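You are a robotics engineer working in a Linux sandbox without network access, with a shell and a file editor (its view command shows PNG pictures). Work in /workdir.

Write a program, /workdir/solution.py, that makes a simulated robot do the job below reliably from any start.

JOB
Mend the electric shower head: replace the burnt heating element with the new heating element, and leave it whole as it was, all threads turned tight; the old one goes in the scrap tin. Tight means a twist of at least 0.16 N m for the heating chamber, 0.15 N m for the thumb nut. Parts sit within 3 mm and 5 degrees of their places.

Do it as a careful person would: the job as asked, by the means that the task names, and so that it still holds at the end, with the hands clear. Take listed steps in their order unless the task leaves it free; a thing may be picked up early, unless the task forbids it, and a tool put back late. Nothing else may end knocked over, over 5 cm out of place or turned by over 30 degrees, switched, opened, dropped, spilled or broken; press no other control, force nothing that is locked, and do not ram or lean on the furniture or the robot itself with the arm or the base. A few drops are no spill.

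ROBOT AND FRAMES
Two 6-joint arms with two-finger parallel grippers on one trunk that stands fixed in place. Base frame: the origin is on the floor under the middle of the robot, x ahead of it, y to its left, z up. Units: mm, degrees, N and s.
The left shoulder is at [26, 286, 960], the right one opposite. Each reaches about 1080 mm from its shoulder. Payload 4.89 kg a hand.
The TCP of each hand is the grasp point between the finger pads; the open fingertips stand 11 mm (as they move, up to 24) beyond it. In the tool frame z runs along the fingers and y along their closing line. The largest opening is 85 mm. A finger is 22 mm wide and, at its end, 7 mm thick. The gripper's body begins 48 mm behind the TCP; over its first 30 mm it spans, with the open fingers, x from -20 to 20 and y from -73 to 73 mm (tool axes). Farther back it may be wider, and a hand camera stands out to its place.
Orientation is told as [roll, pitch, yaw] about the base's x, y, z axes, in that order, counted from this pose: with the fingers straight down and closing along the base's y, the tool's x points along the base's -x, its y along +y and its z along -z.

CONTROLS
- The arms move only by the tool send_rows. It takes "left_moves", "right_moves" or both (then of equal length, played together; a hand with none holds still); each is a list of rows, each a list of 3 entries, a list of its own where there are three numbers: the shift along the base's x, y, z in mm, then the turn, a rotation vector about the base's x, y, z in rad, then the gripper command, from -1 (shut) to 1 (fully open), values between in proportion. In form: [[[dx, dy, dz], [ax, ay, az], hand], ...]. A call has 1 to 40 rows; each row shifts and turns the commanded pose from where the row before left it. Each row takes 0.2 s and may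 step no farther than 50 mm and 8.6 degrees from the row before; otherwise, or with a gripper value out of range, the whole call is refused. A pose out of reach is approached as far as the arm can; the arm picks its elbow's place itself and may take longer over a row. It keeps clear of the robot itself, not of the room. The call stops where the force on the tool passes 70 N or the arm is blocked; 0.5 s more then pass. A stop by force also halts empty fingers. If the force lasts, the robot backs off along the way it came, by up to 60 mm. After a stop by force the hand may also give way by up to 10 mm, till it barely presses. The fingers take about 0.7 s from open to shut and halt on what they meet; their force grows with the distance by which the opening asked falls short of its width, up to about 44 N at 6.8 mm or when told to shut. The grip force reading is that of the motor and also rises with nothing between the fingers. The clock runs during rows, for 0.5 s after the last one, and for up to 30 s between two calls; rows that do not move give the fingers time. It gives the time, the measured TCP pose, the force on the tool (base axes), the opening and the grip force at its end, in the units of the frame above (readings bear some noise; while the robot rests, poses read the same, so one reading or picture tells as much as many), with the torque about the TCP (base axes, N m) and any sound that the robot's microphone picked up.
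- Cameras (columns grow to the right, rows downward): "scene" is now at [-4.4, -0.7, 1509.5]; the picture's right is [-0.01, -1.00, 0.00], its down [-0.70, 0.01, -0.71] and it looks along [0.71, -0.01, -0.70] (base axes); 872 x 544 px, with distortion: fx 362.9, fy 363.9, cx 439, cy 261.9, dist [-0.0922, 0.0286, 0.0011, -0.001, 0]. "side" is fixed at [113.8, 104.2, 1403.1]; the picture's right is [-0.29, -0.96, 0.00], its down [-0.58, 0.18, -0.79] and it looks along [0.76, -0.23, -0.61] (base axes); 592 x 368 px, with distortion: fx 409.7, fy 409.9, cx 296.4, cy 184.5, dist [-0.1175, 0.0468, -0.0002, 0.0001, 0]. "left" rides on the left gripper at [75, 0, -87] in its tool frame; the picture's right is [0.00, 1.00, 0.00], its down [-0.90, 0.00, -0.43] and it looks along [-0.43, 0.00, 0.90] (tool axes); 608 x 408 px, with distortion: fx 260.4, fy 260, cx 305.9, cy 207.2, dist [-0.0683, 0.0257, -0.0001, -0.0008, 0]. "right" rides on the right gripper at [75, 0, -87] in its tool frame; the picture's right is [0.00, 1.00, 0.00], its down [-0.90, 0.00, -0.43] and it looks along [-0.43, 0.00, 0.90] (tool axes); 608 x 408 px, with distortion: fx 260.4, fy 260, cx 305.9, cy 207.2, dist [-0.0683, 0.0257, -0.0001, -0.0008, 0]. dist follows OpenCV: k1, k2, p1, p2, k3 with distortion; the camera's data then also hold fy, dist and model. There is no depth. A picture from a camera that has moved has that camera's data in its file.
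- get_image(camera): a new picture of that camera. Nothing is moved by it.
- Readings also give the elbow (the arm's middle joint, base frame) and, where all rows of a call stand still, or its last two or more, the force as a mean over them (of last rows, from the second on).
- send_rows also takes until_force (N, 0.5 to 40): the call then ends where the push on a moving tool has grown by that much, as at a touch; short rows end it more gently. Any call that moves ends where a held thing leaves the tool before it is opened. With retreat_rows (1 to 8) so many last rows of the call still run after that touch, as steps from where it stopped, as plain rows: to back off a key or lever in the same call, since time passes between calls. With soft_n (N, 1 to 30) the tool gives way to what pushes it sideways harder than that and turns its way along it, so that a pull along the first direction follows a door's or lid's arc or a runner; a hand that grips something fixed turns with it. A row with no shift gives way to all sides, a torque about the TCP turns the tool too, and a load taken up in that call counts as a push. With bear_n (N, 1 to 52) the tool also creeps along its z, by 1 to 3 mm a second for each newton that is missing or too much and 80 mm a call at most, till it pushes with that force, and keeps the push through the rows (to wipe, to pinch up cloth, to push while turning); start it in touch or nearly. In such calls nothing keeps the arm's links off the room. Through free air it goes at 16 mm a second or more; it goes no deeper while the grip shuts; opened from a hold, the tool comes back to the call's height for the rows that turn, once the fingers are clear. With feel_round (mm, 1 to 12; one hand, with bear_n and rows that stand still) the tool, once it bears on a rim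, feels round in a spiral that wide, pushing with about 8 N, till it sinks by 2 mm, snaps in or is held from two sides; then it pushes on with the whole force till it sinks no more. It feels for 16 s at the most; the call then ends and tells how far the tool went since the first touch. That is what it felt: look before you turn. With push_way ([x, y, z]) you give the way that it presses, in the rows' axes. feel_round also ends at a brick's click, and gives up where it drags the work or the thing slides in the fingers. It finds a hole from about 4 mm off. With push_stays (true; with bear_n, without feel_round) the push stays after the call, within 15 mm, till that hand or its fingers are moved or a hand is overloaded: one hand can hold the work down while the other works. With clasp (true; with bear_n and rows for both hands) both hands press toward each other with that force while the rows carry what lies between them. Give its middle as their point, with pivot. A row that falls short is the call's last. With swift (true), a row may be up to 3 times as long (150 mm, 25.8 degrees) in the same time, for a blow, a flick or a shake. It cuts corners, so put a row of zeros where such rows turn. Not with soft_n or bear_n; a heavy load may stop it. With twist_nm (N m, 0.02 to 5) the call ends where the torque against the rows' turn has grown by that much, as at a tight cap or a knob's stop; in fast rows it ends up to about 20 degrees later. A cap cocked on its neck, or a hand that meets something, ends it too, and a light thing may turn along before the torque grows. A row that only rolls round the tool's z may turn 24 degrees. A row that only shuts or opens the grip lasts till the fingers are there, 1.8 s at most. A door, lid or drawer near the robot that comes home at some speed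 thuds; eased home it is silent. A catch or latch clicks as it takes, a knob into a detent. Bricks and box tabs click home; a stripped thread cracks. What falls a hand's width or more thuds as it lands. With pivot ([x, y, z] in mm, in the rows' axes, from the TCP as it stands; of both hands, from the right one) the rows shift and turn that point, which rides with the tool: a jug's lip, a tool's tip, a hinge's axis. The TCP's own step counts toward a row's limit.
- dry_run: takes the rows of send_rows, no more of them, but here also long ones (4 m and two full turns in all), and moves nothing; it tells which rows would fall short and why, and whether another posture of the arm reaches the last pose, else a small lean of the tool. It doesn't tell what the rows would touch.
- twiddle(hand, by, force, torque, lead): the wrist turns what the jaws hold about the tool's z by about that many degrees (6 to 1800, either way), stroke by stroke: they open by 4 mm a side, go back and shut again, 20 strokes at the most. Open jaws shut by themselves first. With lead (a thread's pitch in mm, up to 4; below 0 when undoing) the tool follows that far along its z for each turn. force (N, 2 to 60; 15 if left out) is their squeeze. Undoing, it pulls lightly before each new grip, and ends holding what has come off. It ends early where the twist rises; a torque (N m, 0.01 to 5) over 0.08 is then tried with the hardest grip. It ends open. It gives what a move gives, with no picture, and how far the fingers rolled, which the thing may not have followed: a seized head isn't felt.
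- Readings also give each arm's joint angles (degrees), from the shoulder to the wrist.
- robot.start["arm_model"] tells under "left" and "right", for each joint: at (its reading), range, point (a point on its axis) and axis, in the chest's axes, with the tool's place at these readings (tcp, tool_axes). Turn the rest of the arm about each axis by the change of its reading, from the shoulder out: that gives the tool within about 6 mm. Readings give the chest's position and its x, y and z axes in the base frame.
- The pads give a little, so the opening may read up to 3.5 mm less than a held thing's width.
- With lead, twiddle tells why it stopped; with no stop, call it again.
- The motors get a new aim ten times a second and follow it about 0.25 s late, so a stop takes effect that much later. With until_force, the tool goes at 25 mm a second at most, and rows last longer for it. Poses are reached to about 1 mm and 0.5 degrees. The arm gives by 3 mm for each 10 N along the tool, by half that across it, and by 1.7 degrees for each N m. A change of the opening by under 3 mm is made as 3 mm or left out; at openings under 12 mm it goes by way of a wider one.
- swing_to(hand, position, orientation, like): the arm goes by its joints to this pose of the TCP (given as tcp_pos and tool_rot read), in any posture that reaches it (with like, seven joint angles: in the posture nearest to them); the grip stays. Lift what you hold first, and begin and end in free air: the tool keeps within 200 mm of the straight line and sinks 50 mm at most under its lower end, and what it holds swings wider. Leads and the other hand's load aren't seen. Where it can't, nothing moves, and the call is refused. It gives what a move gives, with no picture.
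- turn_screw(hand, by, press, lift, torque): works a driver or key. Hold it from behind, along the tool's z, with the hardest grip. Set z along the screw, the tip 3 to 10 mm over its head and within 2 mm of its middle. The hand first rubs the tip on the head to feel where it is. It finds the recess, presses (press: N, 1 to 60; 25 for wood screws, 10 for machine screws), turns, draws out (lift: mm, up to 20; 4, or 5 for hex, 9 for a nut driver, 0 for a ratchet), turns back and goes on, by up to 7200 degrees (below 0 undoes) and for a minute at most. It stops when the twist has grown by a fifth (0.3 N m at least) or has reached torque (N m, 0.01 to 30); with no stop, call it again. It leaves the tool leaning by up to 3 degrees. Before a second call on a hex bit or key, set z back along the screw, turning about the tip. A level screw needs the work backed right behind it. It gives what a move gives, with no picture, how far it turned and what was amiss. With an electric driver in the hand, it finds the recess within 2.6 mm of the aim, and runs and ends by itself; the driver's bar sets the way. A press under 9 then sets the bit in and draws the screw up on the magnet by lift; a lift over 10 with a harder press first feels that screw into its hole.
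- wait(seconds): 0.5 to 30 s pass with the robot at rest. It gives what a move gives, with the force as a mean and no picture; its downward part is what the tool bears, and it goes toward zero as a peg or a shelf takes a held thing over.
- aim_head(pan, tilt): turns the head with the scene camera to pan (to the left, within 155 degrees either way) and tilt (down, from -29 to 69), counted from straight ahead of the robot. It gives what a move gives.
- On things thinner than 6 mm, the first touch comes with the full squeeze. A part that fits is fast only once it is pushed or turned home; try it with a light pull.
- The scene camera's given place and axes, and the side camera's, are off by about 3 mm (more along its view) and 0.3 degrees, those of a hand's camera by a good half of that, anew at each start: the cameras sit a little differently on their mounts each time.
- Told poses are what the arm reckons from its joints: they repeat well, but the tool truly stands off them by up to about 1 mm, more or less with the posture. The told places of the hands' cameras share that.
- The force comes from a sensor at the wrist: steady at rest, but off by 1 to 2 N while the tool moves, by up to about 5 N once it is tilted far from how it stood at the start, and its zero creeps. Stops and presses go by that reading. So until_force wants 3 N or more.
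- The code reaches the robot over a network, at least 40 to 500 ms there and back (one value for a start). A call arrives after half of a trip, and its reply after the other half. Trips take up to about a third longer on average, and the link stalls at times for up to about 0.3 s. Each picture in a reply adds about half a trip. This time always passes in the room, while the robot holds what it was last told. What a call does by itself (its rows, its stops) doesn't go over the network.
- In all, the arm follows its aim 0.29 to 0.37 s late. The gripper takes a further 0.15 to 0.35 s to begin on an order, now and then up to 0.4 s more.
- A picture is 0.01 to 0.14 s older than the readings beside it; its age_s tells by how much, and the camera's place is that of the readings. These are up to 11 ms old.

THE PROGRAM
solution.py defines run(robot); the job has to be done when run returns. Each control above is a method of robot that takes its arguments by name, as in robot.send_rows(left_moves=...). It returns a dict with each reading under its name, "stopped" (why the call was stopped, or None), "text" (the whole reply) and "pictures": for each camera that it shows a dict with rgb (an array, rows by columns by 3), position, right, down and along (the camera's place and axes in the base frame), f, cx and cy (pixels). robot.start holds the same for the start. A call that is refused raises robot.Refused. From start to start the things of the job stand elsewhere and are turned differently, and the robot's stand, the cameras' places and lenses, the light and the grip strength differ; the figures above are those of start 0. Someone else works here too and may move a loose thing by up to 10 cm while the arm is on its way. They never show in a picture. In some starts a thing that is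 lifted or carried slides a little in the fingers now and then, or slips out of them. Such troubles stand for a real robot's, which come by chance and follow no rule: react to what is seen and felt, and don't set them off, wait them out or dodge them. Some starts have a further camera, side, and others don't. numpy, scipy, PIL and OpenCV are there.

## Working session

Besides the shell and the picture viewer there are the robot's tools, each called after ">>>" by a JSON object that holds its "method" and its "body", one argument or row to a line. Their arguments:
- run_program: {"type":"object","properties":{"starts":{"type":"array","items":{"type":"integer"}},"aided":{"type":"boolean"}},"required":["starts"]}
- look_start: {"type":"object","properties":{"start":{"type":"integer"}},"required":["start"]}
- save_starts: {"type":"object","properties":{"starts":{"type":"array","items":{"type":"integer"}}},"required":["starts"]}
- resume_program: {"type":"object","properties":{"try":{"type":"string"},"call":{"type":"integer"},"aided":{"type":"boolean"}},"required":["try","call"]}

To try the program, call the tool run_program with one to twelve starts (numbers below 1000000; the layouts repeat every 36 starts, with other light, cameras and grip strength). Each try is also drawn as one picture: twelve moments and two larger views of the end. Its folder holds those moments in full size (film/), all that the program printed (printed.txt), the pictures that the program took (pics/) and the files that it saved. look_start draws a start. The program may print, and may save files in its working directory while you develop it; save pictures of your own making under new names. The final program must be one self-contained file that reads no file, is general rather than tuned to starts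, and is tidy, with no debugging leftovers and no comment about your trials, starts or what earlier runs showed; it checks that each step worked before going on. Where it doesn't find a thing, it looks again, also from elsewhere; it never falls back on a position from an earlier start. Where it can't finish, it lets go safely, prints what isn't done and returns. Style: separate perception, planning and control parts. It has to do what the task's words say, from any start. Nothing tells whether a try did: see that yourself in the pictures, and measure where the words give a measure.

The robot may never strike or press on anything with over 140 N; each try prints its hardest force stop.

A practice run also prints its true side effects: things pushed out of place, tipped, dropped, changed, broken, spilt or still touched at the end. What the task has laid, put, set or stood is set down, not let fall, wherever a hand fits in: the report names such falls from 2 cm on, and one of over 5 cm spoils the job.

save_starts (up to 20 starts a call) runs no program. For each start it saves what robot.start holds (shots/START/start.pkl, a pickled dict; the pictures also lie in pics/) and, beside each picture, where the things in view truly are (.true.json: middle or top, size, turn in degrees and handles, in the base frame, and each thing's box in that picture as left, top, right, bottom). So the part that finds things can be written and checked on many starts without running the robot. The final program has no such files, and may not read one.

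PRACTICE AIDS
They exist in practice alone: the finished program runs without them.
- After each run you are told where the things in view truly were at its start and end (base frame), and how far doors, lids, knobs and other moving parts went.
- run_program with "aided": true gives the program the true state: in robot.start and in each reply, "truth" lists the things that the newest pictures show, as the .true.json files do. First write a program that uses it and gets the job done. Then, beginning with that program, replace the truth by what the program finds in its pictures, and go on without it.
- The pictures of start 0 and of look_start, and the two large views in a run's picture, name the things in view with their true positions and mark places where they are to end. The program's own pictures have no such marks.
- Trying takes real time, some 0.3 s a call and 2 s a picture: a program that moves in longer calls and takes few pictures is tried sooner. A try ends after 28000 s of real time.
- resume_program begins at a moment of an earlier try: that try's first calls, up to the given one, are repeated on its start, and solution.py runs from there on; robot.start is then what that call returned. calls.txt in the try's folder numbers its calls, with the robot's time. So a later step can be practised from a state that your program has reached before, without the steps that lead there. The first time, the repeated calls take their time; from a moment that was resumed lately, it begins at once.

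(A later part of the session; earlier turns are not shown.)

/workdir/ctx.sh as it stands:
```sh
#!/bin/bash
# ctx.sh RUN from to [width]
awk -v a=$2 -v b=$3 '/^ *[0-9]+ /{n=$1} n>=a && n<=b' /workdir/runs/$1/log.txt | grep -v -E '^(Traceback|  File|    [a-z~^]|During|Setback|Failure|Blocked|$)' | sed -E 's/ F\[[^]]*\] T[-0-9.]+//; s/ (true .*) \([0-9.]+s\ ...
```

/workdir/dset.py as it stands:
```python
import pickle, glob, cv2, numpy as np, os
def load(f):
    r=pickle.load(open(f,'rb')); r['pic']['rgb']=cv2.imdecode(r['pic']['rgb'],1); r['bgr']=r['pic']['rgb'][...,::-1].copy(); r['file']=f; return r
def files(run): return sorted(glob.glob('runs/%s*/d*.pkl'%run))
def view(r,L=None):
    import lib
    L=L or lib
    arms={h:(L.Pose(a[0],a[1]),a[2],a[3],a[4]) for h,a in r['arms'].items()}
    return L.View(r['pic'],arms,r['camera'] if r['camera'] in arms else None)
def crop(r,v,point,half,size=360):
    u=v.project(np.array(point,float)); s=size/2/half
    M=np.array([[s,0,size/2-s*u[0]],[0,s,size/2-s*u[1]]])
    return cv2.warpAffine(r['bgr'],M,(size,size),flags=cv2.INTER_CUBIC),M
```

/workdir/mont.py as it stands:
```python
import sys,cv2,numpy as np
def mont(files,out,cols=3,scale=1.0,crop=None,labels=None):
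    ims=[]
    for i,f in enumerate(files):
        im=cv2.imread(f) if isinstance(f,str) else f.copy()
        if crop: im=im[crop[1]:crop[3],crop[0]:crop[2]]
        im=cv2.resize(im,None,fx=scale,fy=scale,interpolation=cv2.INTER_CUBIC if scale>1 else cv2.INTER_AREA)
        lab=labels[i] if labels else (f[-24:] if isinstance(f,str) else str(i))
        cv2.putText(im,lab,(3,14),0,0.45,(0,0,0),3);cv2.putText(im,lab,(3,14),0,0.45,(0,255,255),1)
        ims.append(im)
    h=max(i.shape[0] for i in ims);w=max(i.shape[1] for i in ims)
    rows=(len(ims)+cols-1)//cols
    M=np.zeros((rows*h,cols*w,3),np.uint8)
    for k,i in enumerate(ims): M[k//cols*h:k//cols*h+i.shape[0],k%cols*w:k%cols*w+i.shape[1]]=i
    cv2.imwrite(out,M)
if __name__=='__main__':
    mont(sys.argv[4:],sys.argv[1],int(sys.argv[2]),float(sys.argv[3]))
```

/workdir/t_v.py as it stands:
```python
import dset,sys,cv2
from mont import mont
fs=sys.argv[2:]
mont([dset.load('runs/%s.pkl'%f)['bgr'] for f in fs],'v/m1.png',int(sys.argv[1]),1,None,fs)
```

>>> {"method": "run_program", "body": {
  "starts": [20,7,18,0,4,1,2,5,9,3,6,10],
  "aided": true
}}

```text
start 20: the program ran to its end; ended at 968 s after 458 calls; force stops 0; side effects: none; picture: runs/023_start20/film.png
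truly, at the start (base frame, mm): shower body middle [809.0, 12.0, 765.0], turned 4.0 degrees; spray face middle [825.0, 13.0, 814.0], turned 4.0 degrees; seal ring middle [825.0, 13.0, 842.0], turned 4.0 degrees; new heating element middle [637.0, 167.0, 775.0], turned -49.0 degrees; thumb nut middle [825.0, 13.0, 853.0], turned 4.0 degrees; scrap tin top [1033.0, -208.0, 744.0], turned -39.0 degrees; woven napkin middle [605.0, 496.0, 768.0], its own corners [[661.0, 510.0, 765.0], [562.0, 488.0, 740.0], [618.0, 413.0, 740.0], [703.0, 526.0, 740.0]], 23% lying open; spares block middle [637.0, 167.0, 750.0], turned -49.0 degrees
truly, at the end (base frame, mm): shower body middle [807.0, 10.0, 765.0], turned 4.0 degrees; spray face middle [824.0, 11.0, 814.0], turned -2.0 degrees; seal ring middle [823.0, 11.0, 842.0], turned -5.0 degrees; new heating element middle [823.0, 11.0, 780.0], turned 4.0 degrees; heating chamber middle [823.0, 11.0, 804.0], turned -20.0 degrees; thumb nut middle [823.0, 11.0, 853.0], turned 59.0 degrees; burnt heating element middle [1011.0, -182.0, 756.0], turned -64.0 degrees; scrap tin top [1033.0, -208.0, 744.0], turned -39.0 degrees; leaflet middle [1035.0, 159.0, 873.0], turned -48.0 degrees; spares block middle [637.0, 167.0, 750.0], turned -49.0 degrees; woven napkin middle [605.0, 496.0, 768.0], its own corners [[661.0, 510.0, 765.0], [562.0, 488.0, 740.0], [618.0, 413.0, 740.0], [703.0, 526.0, 740.0]], 23% lying open; scrap tin middle [1033.0, -208.0, 756.0], turned -39.0 degrees
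[221] Setback: the shower head's pipe was not where it had been.
[302] Setback: the sieve disc was not where it had been.
[310] Setback: the right hand has no free way.
[363] Setback: the thumb nut was not where it had been.

start 7: the program ran to its end; ended at 826 s after 391 calls; force stops 0; side effects: none; picture: runs/023_start7/film.png
truly, at the start (base frame, mm): shower body middle [841.0, -91.0, 765.0], turned -37.0 degrees; spray face middle [855.0, -101.0, 814.0], turned -37.0 degrees; seal ring middle [855.0, -101.0, 842.0], turned -37.0 degrees; new heating element middle [633.0, 120.0, 775.0], turned -43.0 degrees; thumb nut middle [855.0, -101.0, 853.0], turned -37.0 degrees; scrap tin top [1020.0, -236.0, 744.0], turned -61.0 degrees; spares block middle [633.0, 120.0, 750.0], turned -43.0 degrees; woven napkin middle [570.0, 460.0, 768.0], its own corners [[625.0, 475.0, 765.0], [527.0, 453.0, 740.0], [583.0, 377.0, 740.0], [668.0, 491.0, 740.0]], 23% lying open
truly, at the end (base frame, mm): shower body middle [843.0, -90.0, 765.0], turned -38.0 degrees; spray face middle [856.0, -100.0, 814.0], turned -49.0 degrees; new heating element middle [856.0, -101.0, 780.0], turned -38.0 degrees; heating chamber middle [856.0, -101.0, 804.0], turned 27.0 degrees; thumb nut middle [856.0, -101.0, 853.0], turned -105.0 degrees; burnt heating element middle [1015.0, -210.0, 757.0], turned -71.0 degrees; scrap tin top [1020.0, -236.0, 744.0], turned -61.0 degrees; leaflet middle [983.0, 113.0, 873.0], turned -43.0 degrees; scrap tin middle [1020.0, -236.0, 756.0], turned -61.0 degrees; woven napkin middle [570.0, 460.0, 768.0], its own corners [[625.0, 475.0, 765.0], [527.0, 453.0, 740.0], [583.0, 377.0, 740.0], [668.0, 491.0, 740.0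]], 23% lying open; spares block middle [633.0, 120.0, 750.0], turned -43.0 degrees

start 18: the program ran to its end; ended at 644 s after 316 calls; force stops 0; side effects: none; picture: runs/023_start18/film.png
truly, at the start (base frame, mm): shower body middle [786.0, -200.0, 765.0], turned -121.0 degrees; spray face middle [778.0, -214.0, 814.0], turned -121.0 degrees; seal ring middle [778.0, -214.0, 842.0], turned -121.0 degrees; new heating element middle [658.0, 26.0, 775.0], turned -64.0 degrees; thumb nut middle [778.0, -214.0, 853.0], turned -121.0 degrees; scrap tin top [1035.0, -362.0, 744.0], turned -34.0 degrees; spares block middle [658.0, 26.0, 750.0], turned -64.0 degrees; woven napkin middle [605.0, 354.0, 768.0], its own corners [[661.0, 369.0, 765.0], [562.0, 347.0, 740.0], [618.0, 271.0, 740.0], [703.0, 385.0, 740.0]], 23% lying open
truly, at the end (base frame, mm): shower body middle [785.0, -200.0, 765.0], turned -123.0 degrees; sieve disc middle [776.0, -214.0, 817.0], turned -123.0 degrees; spray face middle [990.0, -210.0, 764.0], turned -151.0 degrees; seal ring middle [682.0, -166.0, 744.0], turned -166.0 degrees; new heating element middle [776.0, -214.0, 780.0], turned -121.0 degrees; thumb nut middle [825.0, -310.0, 747.0], turned 23.0 degrees; scrap tin top [1035.0, -362.0, 744.0], turned -34.0 degrees; woven napkin middle [605.0, 354.0, 768.0], its own corners [[661.0, 369.0, 765.0], [562.0, 347.0, 740.0], [618.0, 271.0, 740.0], [703.0, 385.0, 740.0]], 23% lying open; spares block middle [657.0, 26.0, 750.0], turned -64.0 degrees
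[315] Stopped: the spray face is nowhere to be seen. Not done: put back the spray face, put back the seal ring, put back the thumb nut.

start 0: the program ran to its end; ended at 654 s after 281 calls; force stops 0; side effects: none; picture: runs/023_start0/film.png
truly, at the start (base frame, mm): shower body middle [801.0, -66.0, 765.0], turned -20.0 degrees; spray face middle [816.0, -72.0, 814.0], turned -20.0 degrees; seal ring middle [816.0, -72.0, 842.0], turned -20.0 degrees; new heating element middle [588.0, 112.0, 775.0], turned -54.0 degrees; thumb nut middle [816.0, -72.0, 853.0], turned -20.0 degrees; scrap tin top [987.0, -240.0, 744.0], turned -42.0 degrees; spares block middle [588.0, 112.0, 750.0], turned -54.0 degrees; woven napkin middle [570.0, 460.0, 768.0], its own corners [[625.0, 475.0, 765.0], [527.0, 453.0, 740.0], [583.0, 377.0, 740.0], [668.0, 491.0, 740.0]], 23% lying open
truly, at the end (base frame, mm): shower body middle [802.0, -64.0, 765.0], turned -21.0 degrees; sieve disc middle [687.0, -143.0, 747.0], turned -48.0 degrees; spray face middle [829.0, -287.0, 764.0], turned -20.0 degrees; seal ring middle [841.0, -179.0, 744.0], turned -20.0 degrees; new heating element middle [818.0, -70.0, 780.0], turned -21.0 degrees; heating chamber middle [909.0, -11.0, 792.0], turned -164.0 degrees; thumb nut middle [769.0, -167.0, 747.0], turned 56.0 degrees; burnt heating element middle [962.0, -211.0, 756.0], turned -58.0 degrees; scrap tin top [987.0, -240.0, 744.0], turned -42.0 degrees; scrap tin middle [987.0, -240.0, 756.0], turned -42.0 degrees; woven napkin middle [570.0, 460.0, 768.0], its own corners [[625.0, 475.0, 765.0], [527.0, 453.0, 740.0], [583.0, 377.0, 740.0], [668.0, 491.0, 740.0]], 23% lying open
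[281] Stopped: the heating chamber is nowhere to be seen. Not done: put back the heating chamber, put back the sieve disc, put back the spray face, put back the seal ring, put back the thumb nut.

start 4: the program ran to its end; ended at 511 s after 229 calls; force stops 0; side effects: none; picture: runs/023_start4/film.png
truly, at the start (base frame, mm): shower body middle [799.0, -221.0, 765.0], turned -8.0 degrees; spray face middle [815.0, -224.0, 814.0], turned -8.0 degrees; seal ring middle [815.0, -224.0, 842.0], turned -8.0 degrees; new heating element middle [635.0, 5.0, 775.0], turned -59.0 degrees; thumb nut middle [815.0, -224.0, 853.0], turned -8.0 degrees; scrap tin top [1047.0, -321.0, 744.0], turned -44.0 degrees; spares block middle [635.0, 5.0, 750.0], turned -59.0 degrees; woven napkin middle [605.0, 354.0, 768.0], its own corners [[661.0, 369.0, 765.0], [562.0, 347.0, 740.0], [618.0, 271.0, 740.0], [703.0, 385.0, 740.0]], 23% lying open
truly, at the end (base frame, mm): shower body middle [800.0, -222.0, 765.0], turned -9.0 degrees; sieve disc middle [826.0, -404.0, 747.0], turned -8.0 degrees; spray face middle [805.0, -80.0, 764.0], turned -12.0 degrees; seal ring middle [865.0, -320.0, 744.0], turned -54.0 degrees; new heating element middle [635.0, 5.0, 775.0], turned -59.0 degrees; thumb nut middle [768.0, -321.0, 747.0], turned 174.0 degrees; burnt heating element middle [1045.0, -325.0, 757.0], turned 108.0 degrees; scrap tin top [1047.0, -321.0, 744.0], turned -44.0 degrees; scrap tin middle [1047.0, -321.0, 756.0], turned -44.0 degrees; spares block middle [635.0, 5.0, 750.0], turned -59.0 degrees; teal t-shirt middle [1363.0, -339.0, 772.0], its own corners (two of the hem, then the upper outer ends) [[1304.0, -286.0, 741.0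], [1361.0, -331.0, 741.0], [1328.0, -443.0, 741.0], [1379.0, -245.0, 741.0]], the middle of its top edge [1406.0, -414.0, 745.0], 20% lying open; leaflet middle [1017.0, 43.0, 873.0], turned -41.0 degrees
[167] Setback: FAKE topple.
[221] Setback: the left hand was stopped on its way.
[223] Setback: the left hand was stopped on its way.
[224] Setback: the left hand was stopped on its way.
[225] Setback: the left hand was stopped on its way.
[226] Setback: the left hand was stopped on its way.
[227] Setback: the left hand was stopped on its way.
[227] Stopped: the left hand was stopped on its way. Not done: plug in the new heating element, put back the heating chamber, put back the sieve disc, put back the spray face, put back the seal ring, put back the thumb nut.

start 1: the program ran to its end; ended at 477 s after 234 calls; force stops 0; side effects: none; picture: runs/023_start1/film.png
truly, at the start (base frame, mm): shower body middle [652.0, -88.0, 765.0], turned 8.0 degrees; spray face middle [668.0, -86.0, 814.0], turned 8.0 degrees; seal ring middle [668.0, -86.0, 842.0], turned 8.0 degrees; new heating element middle [618.0, 138.0, 775.0], turned -52.0 degrees; thumb nut middle [668.0, -86.0, 853.0], turned 8.0 degrees; scrap tin top [990.0, -245.0, 744.0], turned -53.0 degrees; spares block middle [618.0, 138.0, 750.0], turned -52.0 degrees; woven napkin middle [570.0, 460.0, 768.0], its own corners [[625.0, 475.0, 765.0], [527.0, 453.0, 740.0], [583.0, 377.0, 740.0], [668.0, 491.0, 740.0]], 23% lying open
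truly, at the end (base frame, mm): shower body middle [652.0, -89.0, 765.0], turned 8.0 degrees; sieve disc middle [584.0, 10.0, 747.0], turned 8.0 degrees; spray face middle [824.0, -134.0, 764.0], turned 8.0 degrees; seal ring middle [717.0, -182.0, 744.0], turned 52.0 degrees; new heating element middle [669.0, -87.0, 780.0], turned 9.0 degrees; heating chamber middle [753.0, -255.0, 792.0], turned -77.0 degrees; thumb nut middle [716.0, 11.0, 747.0], turned -159.0 degrees; burnt heating element middle [965.0, -218.0, 757.0], turned -55.0 degrees; scrap tin top [990.0, -245.0, 744.0], turned -54.0 degrees; scrap tin middle [990.0, -245.0, 756.0], turned -54.0 degrees; woven napkin middle [570.0, 460.0, 768.0], its own corners [[625.0, 475.0, 765.0], [527.0, 453.0, 740.0], [583.0, 377.0, 740.0], [668.0, 491.0, 740.0]], 23% lying open
[219] Setback: the left hand was stopped on its way.
[221] Setback: the left hand was stopped on its way.
[222] Setback: the left hand was stopped on its way.
[223] Setback: the left hand was stopped on its way.
[224] Setback: the left hand was stopped on its way.
[225] Setback: the left hand was stopped on its way.
[225] Stopped: the left hand was stopped on its way. Not done: put back the heating chamber, put back the sieve disc, put back the spray face, put back the seal ring, put back the thumb nut.

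start 2: the program ran to its end; ended at 957 s after 438 calls; force stops 0; side effects: none; picture: runs/023_start2/film.png
truly, at the start (base frame, mm): shower body middle [835.0, -119.0, 765.0], turned -113.0 degrees; spray face middle [828.0, -134.0, 814.0], turned -113.0 degrees; seal ring middle [828.0, -134.0, 842.0], turned -113.0 degrees; new heating element middle [655.0, 90.0, 775.0], turned -64.0 degrees; thumb nut middle [828.0, -134.0, 853.0], turned -113.0 degrees; scrap tin top [1018.0, -255.0, 744.0], turned -67.0 degrees; spares block middle [655.0, 90.0, 750.0], turned -64.0 degrees; woven napkin middle [605.0, 425.0, 768.0], its own corners [[661.0, 440.0, 765.0], [562.0, 417.0, 740.0], [618.0, 342.0, 740.0], [703.0, 456.0, 740.0]], 23% lying open
truly, at the end (base frame, mm): shower body middle [832.0, -118.0, 765.0], turned -113.0 degrees; spray face middle [826.0, -133.0, 814.0], turned -121.0 degrees; seal ring middle [826.0, -133.0, 842.0], turned -122.0 degrees; new heating element middle [826.0, -133.0, 780.0], turned -113.0 degrees; heating chamber middle [826.0, -133.0, 804.0], turned -143.0 degrees; thumb nut middle [826.0, -133.0, 853.0], turned -1.0 degrees; burnt heating element middle [1002.0, -216.0, 756.0], turned 109.0 degrees; scrap tin top [1018.0, -255.0, 744.0], turned -67.0 degrees; scrap tin middle [1018.0, -255.0, 756.0], turned -67.0 degrees; leaflet middle [1026.0, 95.0, 873.0], turned -53.0 degrees; woven napkin middle [605.0, 425.0, 768.0], its own corners [[661.0, 440.0, 765.0], [562.0, 417.0, 740.0], [618.0, 342.0, 740.0], [703.0, 456.0, 740.0]], 23% lying open; spares block middle [655.0, 90.0, 750.0], turned -64.0 degrees
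[166] Setback: FAKE topple.
[216] Setback: FAKE topple.

start 5: the program ran to its end; ended at 419 s after 188 calls; force stops 0; side effects: none; picture: runs/023_start5/film.png
truly, at the start (base frame, mm): shower body middle [767.0, -66.0, 765.0], turned -83.0 degrees; spray face middle [769.0, -82.0, 814.0], turned -83.0 degrees; new heating element middle [648.0, 136.0, 775.0], turned -56.0 degrees; thumb nut middle [769.0, -82.0, 853.0], turned -83.0 degrees; scrap tin top [1016.0, -200.0, 744.0], turned -20.0 degrees; spares block middle [648.0, 136.0, 750.0], turned -56.0 degrees; woven napkin middle [605.0, 496.0, 768.0], its own corners [[661.0, 510.0, 765.0], [562.0, 488.0, 740.0], [618.0, 413.0, 740.0], [703.0, 526.0, 740.0]], 23% lying open
truly, at the end (base frame, mm): shower body middle [766.0, -66.0, 765.0], turned -83.0 degrees; sieve disc middle [623.0, 14.0, 747.0], turned -84.0 degrees; spray face middle [504.0, 99.0, 764.0], turned -83.0 degrees; seal ring middle [840.0, -178.0, 744.0], turned -128.0 degrees; new heating element middle [648.0, 136.0, 775.0], turned -56.0 degrees; heating chamber middle [888.0, -107.0, 792.0], turned -168.0 degrees; thumb nut middle [661.0, -69.0, 747.0], turned 111.0 degrees; burnt heating element middle [924.0, -331.0, 753.0], turned -73.0 degrees; scrap tin top [1016.0, -200.0, 744.0], turned -20.0 degrees; scrap tin middle [1016.0, -200.0, 756.0], turned -20.0 degrees; woven napkin middle [605.0, 496.0, 768.0], its own corners [[661.0, 510.0, 765.0], [562.0, 488.0, 740.0], [618.0, 413.0, 740.0], [703.0, 526.0, 740.0]], 23% lying open
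[181] Setback: FAKE topple.
[188] Setback: the right hand has no free way.
[188] Setback: the right hand has no free way.
[188] Setback: the right hand has no free way.
[188] Setback: the right hand has no free way.
[188] Setback: the right hand has no free way.
[188] Stopped: the right hand has no free way. Not done: scrap the burnt heating element, plug in the new heating element, put back the heating chamber, put back the sieve disc, put back the spray face, put back the seal ring, put back the thumb nut.

start 9: the program ran to its end; ended at 966 s after 432 calls; force stops 0; side effects: none; picture: runs/023_start9/film.png
truly, at the start (base frame, mm): shower body middle [746.0, -14.0, 765.0], turned -50.0 degrees; spray face middle [757.0, -26.0, 814.0], turned -50.0 degrees; seal ring middle [757.0, -26.0, 842.0], turned -50.0 degrees; new heating element middle [626.0, 198.0, 775.0], turned -27.0 degrees; thumb nut middle [757.0, -26.0, 853.0], turned -50.0 degrees; scrap tin top [1012.0, -142.0, 744.0], turned -78.0 degrees; spares block middle [626.0, 198.0, 750.0], turned -27.0 degrees; woven napkin middle [570.0, 531.0, 768.0], its own corners [[625.0, 546.0, 765.0], [527.0, 523.0, 740.0], [583.0, 448.0, 740.0], [668.0, 562.0, 740.0]], 23% lying open; leaflet middle [986.0, 222.0, 873.0], turned -45.0 degrees
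truly, at the end (base frame, mm): shower body middle [746.0, -13.0, 765.0], turned -51.0 degrees; spray face middle [756.0, -25.0, 814.0], turned -63.0 degrees; seal ring middle [757.0, -26.0, 842.0], turned -65.0 degrees; new heating element middle [756.0, -26.0, 780.0], turned -53.0 degrees; heating chamber middle [756.0, -26.0, 804.0], turned -118.0 degrees; thumb nut middle [756.0, -26.0, 853.0], turned 81.0 degrees; burnt heating element middle [999.0, -134.0, 757.0], turned -81.0 degrees; scrap tin top [1011.0, -142.0, 744.0], turned -78.0 degrees; spares block middle [626.0, 198.0, 750.0], turned -27.0 degrees; scrap tin middle [1011.0, -142.0, 756.0], turned -78.0 degrees; woven napkin middle [570.0, 531.0, 768.0], its own corners [[625.0, 546.0, 765.0], [527.0, 523.0, 740.0], [583.0, 448.0, 740.0], [668.0, 562.0, 740.0]], 23% lying open; leaflet middle [986.0, 222.0, 873.0], turned -45.0 degrees
[197] Setback: FAKE topple.

start 3: the program ran to its end; ended at 856 s after 363 calls; force stops 0; side effects: none; picture: runs/023_start3/film.png
truly, at the start (base frame, mm): shower body middle [524.0, -545.0, 765.0], turned -33.0 degrees; spray face middle [538.0, -554.0, 814.0], turned -33.0 degrees; seal ring middle [538.0, -554.0, 842.0], turned -33.0 degrees; new heating element middle [555.0, -237.0, 775.0], turned -107.0 degrees; thumb nut middle [538.0, -554.0, 853.0], turned -33.0 degrees; scrap tin top [590.0, -760.0, 744.0], turned -94.0 degrees; woven napkin middle [778.0, 23.0, 768.0], its own corners [[828.0, -6.0, 765.0], [743.0, 48.0, 740.0], [729.0, -45.0, 740.0], [869.0, -24.0, 740.0]], 23% lying open; spares block middle [555.0, -237.0, 750.0], turned -107.0 degrees
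truly, at the end (base frame, mm): shower body middle [524.0, -545.0, 765.0], turned -35.0 degrees; sieve disc middle [417.0, -590.0, 747.0], turned 12.0 degrees; spray face middle [549.0, -410.0, 764.0], turned -33.0 degrees; seal ring middle [633.0, -506.0, 744.0], turned 41.0 degrees; new heating element middle [538.0, -554.0, 780.0], turned -34.0 degrees; thumb nut middle [489.0, -650.0, 747.0], turned 102.0 degrees; burnt heating element middle [590.0, -720.0, 756.0], turned 77.0 degrees; scrap tin top [590.0, -760.0, 744.0], turned -94.0 degrees; woven napkin middle [778.0, 23.0, 768.0], its own corners [[828.0, -6.0, 765.0], [743.0, 48.0, 740.0], [729.0, -45.0, 740.0], [869.0, -24.0, 740.0]], 23% lying open; spares block middle [555.0, -236.0, 750.0], turned -107.0 degrees
[199] Setback: FAKE topple.
[285] Setback: FAKE slip.
[363] Stopped: the heating chamber is nowhere to be seen. Not done: put back the heating chamber, put back the sieve disc, put back the spray face, put back the seal ring, put back the thumb nut.

start 6: the program ran to its end; ended at 481 s after 209 calls; force stops 0; side effects: none; picture: runs/023_start6/film.png
truly, at the start (base frame, mm): shower body middle [757.0, -24.0, 765.0], turned 24.0 degrees; spray face middle [772.0, -17.0, 814.0], turned 24.0 degrees; seal ring middle [772.0, -17.0, 842.0], turned 24.0 degrees; new heating element middle [623.0, 121.0, 775.0], turned -63.0 degrees; thumb nut middle [772.0, -17.0, 853.0], turned 24.0 degrees; scrap tin top [989.0, -231.0, 744.0], turned -66.0 degrees; spares block middle [623.0, 121.0, 750.0], turned -63.0 degrees; woven napkin middle [570.0, 460.0, 768.0], its own corners [[625.0, 475.0, 765.0], [527.0, 453.0, 740.0], [583.0, 377.0, 740.0], [668.0, 491.0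, 740.0]], 23% lying open
truly, at the end (base frame, mm): shower body middle [770.0, -27.0, 765.0], turned 18.0 degrees; sieve disc middle [747.0, 115.0, 747.0], turned 24.0 degrees; spray face middle [796.0, -221.0, 764.0], turned 24.0 degrees; seal ring middle [747.0, -125.0, 744.0], turned -7.0 degrees; new heating element middle [623.0, 121.0, 775.0], turned -63.0 degrees; heating chamber middle [810.0, -93.0, 764.0], turned -68.0 degrees; thumb nut middle [823.0, -125.0, 747.0], turned 161.0 degrees; burnt heating element middle [786.0, -22.0, 780.0], turned 18.0 degrees; scrap tin top [989.0, -231.0, 744.0], turned -66.0 degrees; scrap tin middle [989.0, -231.0, 756.0], turned -66.0 degrees; leaflet middle [993.0, 155.0, 873.0], turned -50.0 degrees; woven napkin middle [570.0, 460.0, 768.0], its own corners [[625.0, 475.0, 765.0], [527.0, 453.0, 740.0], [583.0, 377.0, 740.0], [668.0, 491.0, 740.0]], 23% lying open; spares block middle [623.0, 121.0, 750.0], turned -63.0 degrees
[161] Setback: FAKE slip.
[175] Setback: the fingers missed the heating chamber.
[183] Setback: the fingers missed the heating chamber.
[190] Setback: the fingers missed the heating chamber.
[199] Setback: the fingers missed the heating chamber.
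[206] Setback: the fingers missed the heating chamber.
[206] Stopped: the fingers missed the heating chamber. Not done: take off the heating chamber, scrap the burnt heating element, plug in the new heating element, put back the heating chamber, put back the sieve disc, put back the spray face, put back the seal ring, put back the thumb nut.

start 10: the program ran to its end; ended at 1046 s after 471 calls; force stops 0; side effects: none; picture: runs/023_start10/film.png
truly, at the start (base frame, mm): shower body middle [744.0, -82.0, 765.0], turned -1.0 degrees; spray face middle [760.0, -82.0, 814.0], turned -1.0 degrees; seal ring middle [760.0, -82.0, 842.0], turned -1.0 degrees; new heating element middle [655.0, 77.0, 775.0], turned -29.0 degrees; thumb nut middle [760.0, -82.0, 853.0], turned -1.0 degrees; scrap tin top [1023.0, -250.0, 744.0], turned -31.0 degrees; spares block middle [655.0, 77.0, 750.0], turned -29.0 degrees; woven napkin middle [605.0, 425.0, 768.0], its own corners [[661.0, 440.0, 765.0], [562.0, 417.0, 740.0], [618.0, 342.0, 740.0], [703.0, 456.0, 740.0]], 23% lying open
truly, at the end (base frame, mm): shower body middle [744.0, -82.0, 765.0], turned 0.0 degrees; spray face middle [761.0, -81.0, 814.0], turned 172.0 degrees; seal ring middle [761.0, -82.0, 842.0], turned 159.0 degrees; new heating element middle [761.0, -82.0, 780.0], turned 1.0 degrees; heating chamber middle [761.0, -82.0, 804.0], turned -154.0 degrees; thumb nut middle [761.0, -82.0, 853.0], turned 131.0 degrees; burnt heating element middle [1003.0, -234.0, 757.0], turned 139.0 degrees; scrap tin top [1022.0, -251.0, 744.0], turned -31.0 degrees; spares block middle [655.0, 77.0, 750.0], turned -29.0 degrees; woven napkin middle [605.0, 425.0, 768.0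], its own corners [[661.0, 440.0, 765.0], [562.0, 417.0, 740.0], [618.0, 342.0, 740.0], [703.0, 456.0, 740.0]], 23% lying open; leaflet middle [1032.0, 107.0, 873.0], turned -42.0 degrees; scrap tin middle [1022.0, -251.0, 756.0], turned -31.0 degrees
[93] Setback: FAKE slip.
[136] Setback: FAKE slip.
[310] Setback: FAKE slip.
[321] Setback: the right hand has no free way.
[369] Setback: FAKE slip.
```

```bash
cd /workdir && ./ctx.sh 023_start4 167 222 250 | grep -v "^    = find_held" | head -70
```

```text
167 367 chamber:g R n2 d[-23.8,43.4,49.5] g85 > p[913.5,-377.6,854.6] y118 w85.1
SAY Setback: FAKE topple.
168 368 get_clear/rise R n1 d[0.0,0.0,8.9] g85 > p[913.4,-377.1,863.8] y118 w85.1
169 372 chamber:locate/seek_part/seek/_go2 R n17 d[-30.4,-1.2,96.0] w[60,-16,-104] g85 > p[883.9,-378.2,960.2] y3 w85.1
170 PIC d028 right chamber:locate/seek_part/seek | NOW heating chamber [941.0,-402.0,764.0] tilt 90 yaw -157.0
    = find_part Spot(950.3,-423.8,113.0 lying) true heating chamber [941.0,-402.0] -157.0
171 377 chamber:locate/seek_part/seek/find/_go2 R n11 d[56.8,-17.0,0.0] w[0,0,-73] g85 > p[940.6,-394.6,959.5] y-70 w85.1
172 PIC d029 right chamber:locate/seek_part/seek/find
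    = find_part Spot(950.1,-423.3,113.0 lying) true heating chamber [941.0,-402.0] -157.0
173 380 chamber:pick_up R n2 g72 > p[940.6,-394.6,959.7] y-70 w71.0
174 385 chamber:pick_up/over_part/hover/_go2 R n23 d[-3.9,4.8,-91.9] w[-46,31,175] g72 > p[936.0,-390.3,868.4] y113 w71.0
175 PIC d030 right chamber:pick_up/over_part/hover
    = find_near Spot(950.9,-423.9,113.2) true heating chamber [941.0,-402.0] -157.0
176 390 chamber:pick_up/close_on R n19 d[0.6,-0.6,-90.3] g72 unti=8.0 > p[936.0,-390.6,776.5] y113 w71.0
177 392 chamber:pick_up/close_on R n2 g0 > p[936.0,-390.6,776.6] y113 w47.7
178 394 chamber:pick_up R n3 d[0.0,0.0,16.0] g0 > p[936.1,-390.6,792.4] y113 w47.7
179 398 chamber:stand_up/_go2 R n19 d[-284.9,301.7,293.0] w[99,-26,-37] g0 > p[650.6,-88.7,1086.4] y45 w47.7
180 400 chamber:stand_up L n2 g78 > p[450.6,420.3,1080.0] y0 w78.1
181 404 chamber:stand_up/go_left L n16 d[148.5,-438.5,-59.3] w[-52,-96,-24] g78 > p[599.2,-17.3,1021.1] y135 w78.1
182 405 chamber:stand_up/go_left L n1 d[-0.7,-1.2,-0.4] g78 > p[598.9,-17.9,1021.1] y135 w78.1
183 409 chamber:stand_up L n18 d[61.5,-61.5,23.3] g78 unti=8.0 > p[660.0,-79.4,1043.9] y135 w78.1
184 412 chamber:stand_up L n2 g0 > p[659.9,-79.8,1043.9] y135 w47.7
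185 413 chamber:stand_up R n2 g68 > p[651.3,-89.0,1086.1] y45 w67.7
186 416 chamber:stand_up R n11 d[8.9,8.9,90.2] w[-42,42,0] g68 > p[659.8,-80.1,1175.9] y45 w67.7
187 421 chamber:stand_up/close_on R n18 d[0.0,0.0,-90.0] g68 unti=8.0 > p[659.9,-80.0,1086.6] y45 w67.7
188 423 chamber:stand_up/close_on R n2 g0 > p[659.8,-79.9,1086.7] y45 w47.7
189 425 chamber:stand_up L n2 g78 > p[660.1,-79.8,1044.4] y136 w78.1
190 426 chamber:stand_up L n2 d[-61.5,61.5,-23.3] g78 > p[598.6,-18.4,1021.2] y136 w78.1
191 430 chamber:stand_up/go_left L n16 d[-148.5,438.5,59.3] w[52,96,24] g78 > p[450.1,419.7,1080.8] y0 w78.1
192 433 chamber:g/_lay2/lay_aside/_go2 R n12 d[36.2,-47.8,-259.0] g0 > p[695.9,-127.6,827.7] y45 w47.7
193 PIC d031 right chamber:g/_lay2/lay_aside | HELD foot [-0.4,0.4,65.7] tilt 1 spin 116
194 436 chamber:g/_lay2/lay_aside R n12 d[-0.7,-0.7,-29.2] g0 unti=3.5 > p[695.2,-128.5,805.8] y45 w47.7 TOUCH
195 438 chamber:g/_lay2/lay_aside/let_go R n2 g64 > p[695.2,-128.5,805.8] y45 w63.6
196 440 chamber:g/_lay2/lay_aside/let_go/rise R n5 d[0.0,0.0,90.2] g64 > p[695.4,-128.8,895.5] y45 w63.6
197 PIC d032 right chamber:g/_lay2/lay_aside | NOW heating chamber [695.0,-129.0,792.0] tilt 0 yaw 161.0
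    = find_near Spot(695.7,-128.4,0.6) true heating chamber [695.0,-129.0] 161.0
198 441 burnt:take_off R n2 g43 > p[695.3,-128.8,895.7] y45 w42.9
199 446 burnt:take_off/over_head/_go2 R n9 d[120.4,-95.6,-48.0] w[0,0,36] g43 > p[816.0,-224.5,847.9] y81 w42.9
200 448 burnt:take_off/over_head/hold_head/near_pipe L n2 g40 > p[450.6,419.9,1080.7] y0 w40.0
201 454 burnt:take_off/over_head/hold_head/near_pipe L n18 d[203.1,-647.7,-189.0] w[19,-50,-17] g40 > p[654.2,-227.6,891.5] y-32 w40.0
202 PIC d033 right burnt:take_off/over_head/hold_head
    = find_near Spot(816.0,-224.2,171.3) true burnt heating element [816.0,-224.0] -8.0
203 461 burnt:take_off/over_head/hold_head/close_on_pipe L n28 d[69.8,14.2,-115.0] g40 unti=12.0 > p[724.1,-213.7,776.2] y-33 w40.0
204 462 burnt:take_off/over_head/hold_head/close_on_pipe L n2 g0 > p[724.0,-213.7,776.0] y-33 w20.7
205 PIC d034 right burnt:take_off/over_head
    = find_near Spot(816.1,-223.9,167.8) true burnt heating element [816.0,-224.0] -9.0
206 465 burnt:take_off/close_on R n7 d[-0.0,0.1,-32.7] g43 unti=8.0 > p[816.0,-224.3,814.5] y81 w42.9
207 466 burnt:take_off/close_on R n2 g0 > p[815.9,-224.3,814.5] y81 w24.8
208 468 burnt:take_off R n6 d[0.0,0.0,12.0] g0 > p[815.9,-224.3,826.5] y81 w24.8 HEARD pop
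209 470 burnt:take_off/rise R n4 d[0.0,0.0,40.2] g0 > p[815.5,-224.5,867.1] y81 w24.8
210 474 burnt:g/scrap/hover/_go2 R n14 d[210.9,-110.2,-1.0] w[36,-23,-42] g0 > p[1026.7,-334.8,866.4] y36 w24.8
211 PIC d035 right burnt:g/scrap/hover | HELD foot [-0.1,-0.2,61.1] tilt 40 spin -90
    = find_near Spot(1047.9,-321.4,-44.1) true scrap tin [1047.0,-321.0] -44.0
212 480 burnt:g/scrap/_go2 R n24 d[1.8,5.4,0.4] w[101,54,-153] g0 > p[1028.7,-329.4,866.3] y-159 w24.4
213 482 burnt:g/scrap R n4 d[0.0,0.0,-56.0] g0 > p[1028.9,-329.6,810.3] y-159 w24.4
214 485 burnt:g/scrap R n13 d[0.0,0.0,-26.0] g0 unti=3.5 > p[1028.9,-329.6,793.7] y-159 w24.4 TOUCH
215 PIC d036 right burnt:g/scrap | HELD foot [-0.8,0.0,60.8] tilt 40 spin -100
    = find_near Spot(1046.0,-320.5,-44.9) true scrap tin [1047.0,-321.0] -44.0
216 487 burnt:g/scrap/let_go R n2 g41 > p[1028.9,-329.5,793.7] y-159 w41.1
217 488 burnt:g/scrap/let_go/rise R n5 d[0.0,0.0,82.0] g41 > p[1029.1,-329.6,875.1] y-159 w41.1
218 PIC d037 right burnt:g/scrap/see_in_tin | NOW burnt heating element [1045.0,-325.0,757.0] tilt 90 yaw 108.0
    = find_near Spot(1045.5,-319.6,-45.0) true scrap tin [1047.0,-321.0] -44.0
    = lies_in_tin True (0.0s)
219 490 new:pick_up R n2 g49 > p[1029.2,-329.6,875.2] y-159 w49.2
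220 492 new:pick_up/over_part/hover/_push/release_head L n2 g40 > p[724.2,-213.9,776.0] y-33 w40.0
221 494 new:pick_up/over_part/hover/_push/release_head L n10 d[-69.7,-14.5,115.0] g40 > p[669.1,-225.8,866.5] y-33 w40.0
      ODD {'left hand out of reach, approached as far as the arm can': 'row 9 (row 9: the arm would meet the other arm; short by 14.0 mm and 0.0 degrees)'}
SAY Setback: the left hand was stopped on its way.
222 496 get_clear/rise R n2 d[0.0,0.0,26.3] g49 > p[1029.0,-329.5,901.2] y-159 w49.2
```

```bash
cd /workdir && ./ctx.sh 023_start1 213 220 330; echo; ./ctx.sh 023_start6 160 176 230; echo; grep -n "FAKE\|find_part\|find_near None" runs/023_start18/log.txt | cut -c1-150 | head -12;  grep -n "FAKE\|find_part\|find_near None" runs/023_start0/log.txt | cut -c1-150 | head -12
```

```text
213 437 chamber:pick_up/over_part/hover/_go2 R n6 d[132.1,71.8,48.0] g72 > p[799.4,-15.1,895.8] y87 w71.8
214 PIC d038 right chamber:pick_up/over_part/hover
    = find_near Spot(800.5,-15.2,-200.6) true heating chamber [801.0,-14.0] -77.0
215 441 chamber:pick_up/close_on R n19 d[0.2,-0.4,-90.3] g72 unti=8.0 > p[799.9,-15.6,804.4] y87 w71.8
216 444 chamber:pick_up/close_on R n2 g0 > p[800.0,-15.6,804.8] y87 w47.7
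217 445 chamber:pick_up R n3 d[0.0,0.0,16.0] g0 > p[799.8,-15.8,820.8] y87 w47.7
218 447 chamber:g/_push/release_head L n2 g40 > p[575.9,-99.3,776.4] y8 w40.3
219 449 chamber:g/_push/release_head L n10 d[-66.3,-9.1,120.2] g40 > p[527.1,-105.2,864.9] y8 w40.3
      ODD {'left hand out of reach, approached as far as the arm can': 'row 8 (row 8: the arm would meet the other arm; short by 9.0 mm and 0.0 degrees)'}
SAY Setback: the left hand was stopped on its way.
220 451 get_clear/rise R n5 d[0.0,0.0,66.4] g0 > p[799.9,-15.5,887.1] y87 w47.7

160 358 chamber:g/_lay2/lay_aside/_go2 R n3 d[-26.3,-46.0,0.0] w[0,0,-25] g58 > p[675.1,-184.8,927.6] y96 w57.6 HEARD thud
161 360 chamber:g/_lay2/lay_aside/_go2 R n2 g0 > p[675.1,-184.5,927.6] y96 w0.0
SAY Setback: FAKE slip.
162 362 get_clear R n2 g64 > p[675.1,-184.4,927.6] y96 w63.6
163 365 chamber:locate/seek_part/seek/_go2 R n12 d[-27.9,-9.7,31.8] w[0,0,-75] g64 > p[647.5,-194.8,959.5] y21 w63.6
164 PIC d028 right chamber:locate/seek_part/seek | NOW heating chamber [805.0,-82.0,764.0] tilt 89 yaw -61.0
    = find_part Spot(785.7,-94.2,31.4 lying) true heating chamber [805.0,-82.0] -61.0
165 371 chamber:locate/seek_part/seek/find/_go2 R n11 d[117.7,122.4,0.0] w[0,0,-67] g64 > p[764.7,-72.1,959.1] y-46 w63.6
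166 PIC d029 right chamber:locate/seek_part/seek/find
    = find_part Spot(785.1,-94.8,31.5 lying) true heating chamber [805.0,-82.0] -61.0
167 374 chamber:pick_up R n2 g72 > p[764.7,-72.3,959.5] y-46 w71.5
168 376 chamber:pick_up/over_part/hover/_push/release_head L n2 g40 > p[685.8,-54.4,777.1] y24 w40.1
169 379 chamber:pick_up/over_part/hover/_push/release_head L n10 d[-61.2,-27.1,120.2] g40 > p[624.7,-81.5,896.5] y24 w40.1
170 382 chamber:pick_up/over_part/hover/_push/release_head/go_left L n15 d[-174.5,502.1,183.1] w[-11,48,-21] g40 > p[450.6,421.0,1080.2] y0 w40.1
171 386 chamber:pick_up/over_part/hover/_go2 R n14 d[46.1,-6.3,-89.5] w[1,15,77] g72 > p[811.1,-78.5,870.2] y32 w71.5
172 PIC d030 right chamber:pick_up/over_part/hover
    = find_near Spot(785.1,-94.5,31.9) true heating chamber [805.0,-82.0] -61.0
173 392 chamber:pick_up/close_on R n19 d[-0.0,0.4,-90.3] g72 unti=8.0 > p[811.1,-78.3,779.3] y32 w71.5
174 398 chamber:pick_up/close_on R n2 g0 > p[811.2,-78.4,780.0] y32 w51.6
175 399 chamber:pick_up/close_on R n2 g64 > p[810.4,-78.6,779.0] y32 w63.6
SAY Setback: the fingers missed the heating chamber.
176 402 get_clear/rise R n9 d[0.0,0.0,121.8] g64 > p[811.2,-78.3,900.2] y32 w63.6

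1:FAKE 18 {'far spray face': 950}
147:FAKE moved spray face [ 921.40511057 -238.03016257] [ 989.40511057 -210.03016257]
347:    = find_near None (0.0s)
351:    = find_part Spot(989.3,-210.4,-0.4) true spray face [990.0,-210.0] -151.0 (0.3s)
357:    = find_part Spot(989.5,-210.6,0.1) true spray face [990.0,-210.0] -151.0 (0.4s)
360:    = find_part Spot(989.7,-210.2,0.2) true spray face [990.0,-210.0] -151.0 (0.4s)
363:    = find_part Spot(989.4,-210.2,-0.4) true spray face [990.0,-210.0] -151.0 (0.5s)
366:    = find_part Spot(990.1,-211.1,0.2) true spray face [990.0,-210.0] -151.0 (0.4s)
369:    = find_part None (0.3s)
372:    = find_part None (0.4s)
375:    = find_part None (0.4s)
378:    = find_part None (0.3s)
1:FAKE 0 {'far heating chamber': 940}
207:FAKE moved heating chamber [769.18702638  49.41942986] [909.18702638 -10.58057014]
297:    = find_near None (0.0s)
300:    = find_part None (2.5s)
304:    = find_part None (2.6s)
307:    = find_part None (2.4s)
314:    = find_part Spot(909.2,-11.6,-0.3) true heating chamber [909.0,-11.0] -164.0 (4.3s)
317:    = find_part Spot(909.2,-11.5,-0.0) true heating chamber [909.0,-11.0] -164.0 (4.0s)
321:    = find_part Spot(909.7,-11.5,0.0) true heating chamber [909.0,-11.0] -164.0 (3.8s)
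324:    = find_part None (3.7s)
327:    = find_part Spot(909.7,-11.6,0.0) true heating chamber [909.0,-11.0] -164.0 (3.6s)
330:    = find_part None (2.9s)
```

```bash
cd /workdir && python3 t_v.py 2 023_start6/d029 023_start6/d030 023_start6/d031 023_start6/d034; grep -n "close_on\|NOW" runs/023_start6/log.txt | tail -22 | cut -c1-220; grep "NOW heating chamber" runs/023_start3/log.txt | tail -2 | cut -c1-200
```

```text
179:151 337 chamber:take_off/unscrew/regrip/close_on R n1 d[0.2,0.7,0.8] g62 unti=8.0 > p[771.3,-16.7,823.5] y-146 F[0.4,0.2,-0.6] T-0.02 w61.7
180:152 340 chamber:take_off/unscrew/regrip/close_on R n2 g0 > p[771.4,-16.9,823.5] y-146 F[0.1,0.2,-0.3] T-0.02 w47.5
193:164 PIC d028 right chamber:locate/seek_part/seek | NOW heating chamber [805.0,-82.0,764.0] tilt 89 yaw -61.0
205:173 392 chamber:pick_up/close_on R n19 d[-0.0,0.4,-90.3] g72 unti=8.0 > p[811.1,-78.3,779.3] y32 F[-0.3,0.3,0.0] T0.01 w71.5
206:174 398 chamber:pick_up/close_on R n2 g0 > p[811.2,-78.4,780.0] y32 F[0.0,0.3,2.5] T-0.02 w51.6
207:175 399 chamber:pick_up/close_on R n2 g64 > p[810.4,-78.6,779.0] y32 F[0.1,0.2,-0.4] T-0.01 w63.6
213:180 PIC d031 right chamber:pick_up/over_part/hover | NOW shower body [756.0,-25.0,765.0] tilt 0 yaw 25.0 | NOW heating chamber [806.0,-84.0,764.0] tilt 89 yaw -63.0 | NOW thumb nut [820.0,-116.0,747.0] tilt 0 yaw 160
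215:181 411 chamber:pick_up/close_on R n19 d[0.8,-3.2,-90.3] w[0,0,-2] g72 unti=8.0 > p[810.2,-82.4,779.3] y30 F[0.0,0.1,-0.4] T0.00 w71.5
216:182 417 chamber:pick_up/close_on R n2 g0 > p[810.4,-82.4,780.2] y30 F[0.2,-0.1,2.3] T-0.01 w50.9
217:183 419 chamber:pick_up/close_on R n2 g64 > p[810.7,-82.8,779.4] y30 F[0.1,-0.1,-0.1] T-0.01 w64.1
222:187 PIC d032 right chamber:pick_up/over_part/hover | NOW shower body [758.0,-29.0,765.0] tilt 0 yaw 27.0 | NOW heating chamber [807.0,-86.0,764.0] tilt 90 yaw -62.0 | NOW thumb nut [821.0,-118.0,747.0] tilt 0 yaw 161
224:188 429 chamber:pick_up/close_on R n19 d[1.0,-1.4,-90.3] w[0,0,-3] g72 unti=8.0 > p[813.4,-83.4,779.4] y28 F[-0.2,0.2,-0.1] T0.00 w72.0
225:189 436 chamber:pick_up/close_on R n2 g0 > p[813.9,-83.8,780.1] y28 F[0.7,-0.3,2.4] T-0.03 w51.6
226:190 437 chamber:pick_up/close_on R n2 g64 > p[814.1,-83.7,779.2] y28 F[0.0,-0.1,-0.2] T-0.01 w63.6
231:194 PIC d033 right chamber:pick_up/over_part/hover | NOW shower body [763.0,-26.0,765.0] tilt 0 yaw 21.0 | NOW heating chamber [808.0,-89.0,764.0] tilt 90 yaw -65.0 | NOW thumb nut [822.0,-121.0,747.0] tilt 0 yaw 163
236:197 449 chamber:pick_up/close_on R n19 d[0.0,0.2,-90.3] g72 unti=8.0 > p[814.1,-86.5,778.1] y25 F[0.2,0.1,-0.2] T0.00 w71.5
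237:198 456 chamber:pick_up/close_on R n2 g0 > p[814.3,-86.5,778.5] y25 F[-0.1,-0.3,2.4] T0.01 w51.6
238:199 457 chamber:pick_up/close_on R n2 g64 > p[814.2,-86.5,778.3] y25 F[0.1,-0.1,-0.1] T0.00 w63.6
243:203 PIC d035 right chamber:pick_up/over_part/hover | NOW shower body [767.0,-26.0,765.0] tilt 0 yaw 19.0 | NOW heating chamber [809.0,-91.0,764.0] tilt 90 yaw -67.0 | NOW thumb nut [822.0,-123.0,747.0] tilt 0 yaw 162
245:204 468 chamber:pick_up/close_on R n19 d[1.3,-2.5,-90.3] w[0,0,-2] g72 unti=8.0 > p[815.7,-88.4,779.6] y23 F[0.0,0.1,0.2] T-0.01 w71.5
246:205 474 chamber:pick_up/close_on R n2 g0 > p[815.8,-88.3,780.0] y23 F[0.3,-0.4,2.4] T-0.01 w51.1
247:206 476 chamber:pick_up/close_on R n2 g64 > p[815.6,-88.3,779.6] y23 F[0.4,0.0,0.0] T-0.01 w63.6
288 PIC d043 right chamber:locate/seek_part/seek | NOW heating chamber [738.0,-472.0,764.0] tilt 89 yaw 4.0
```

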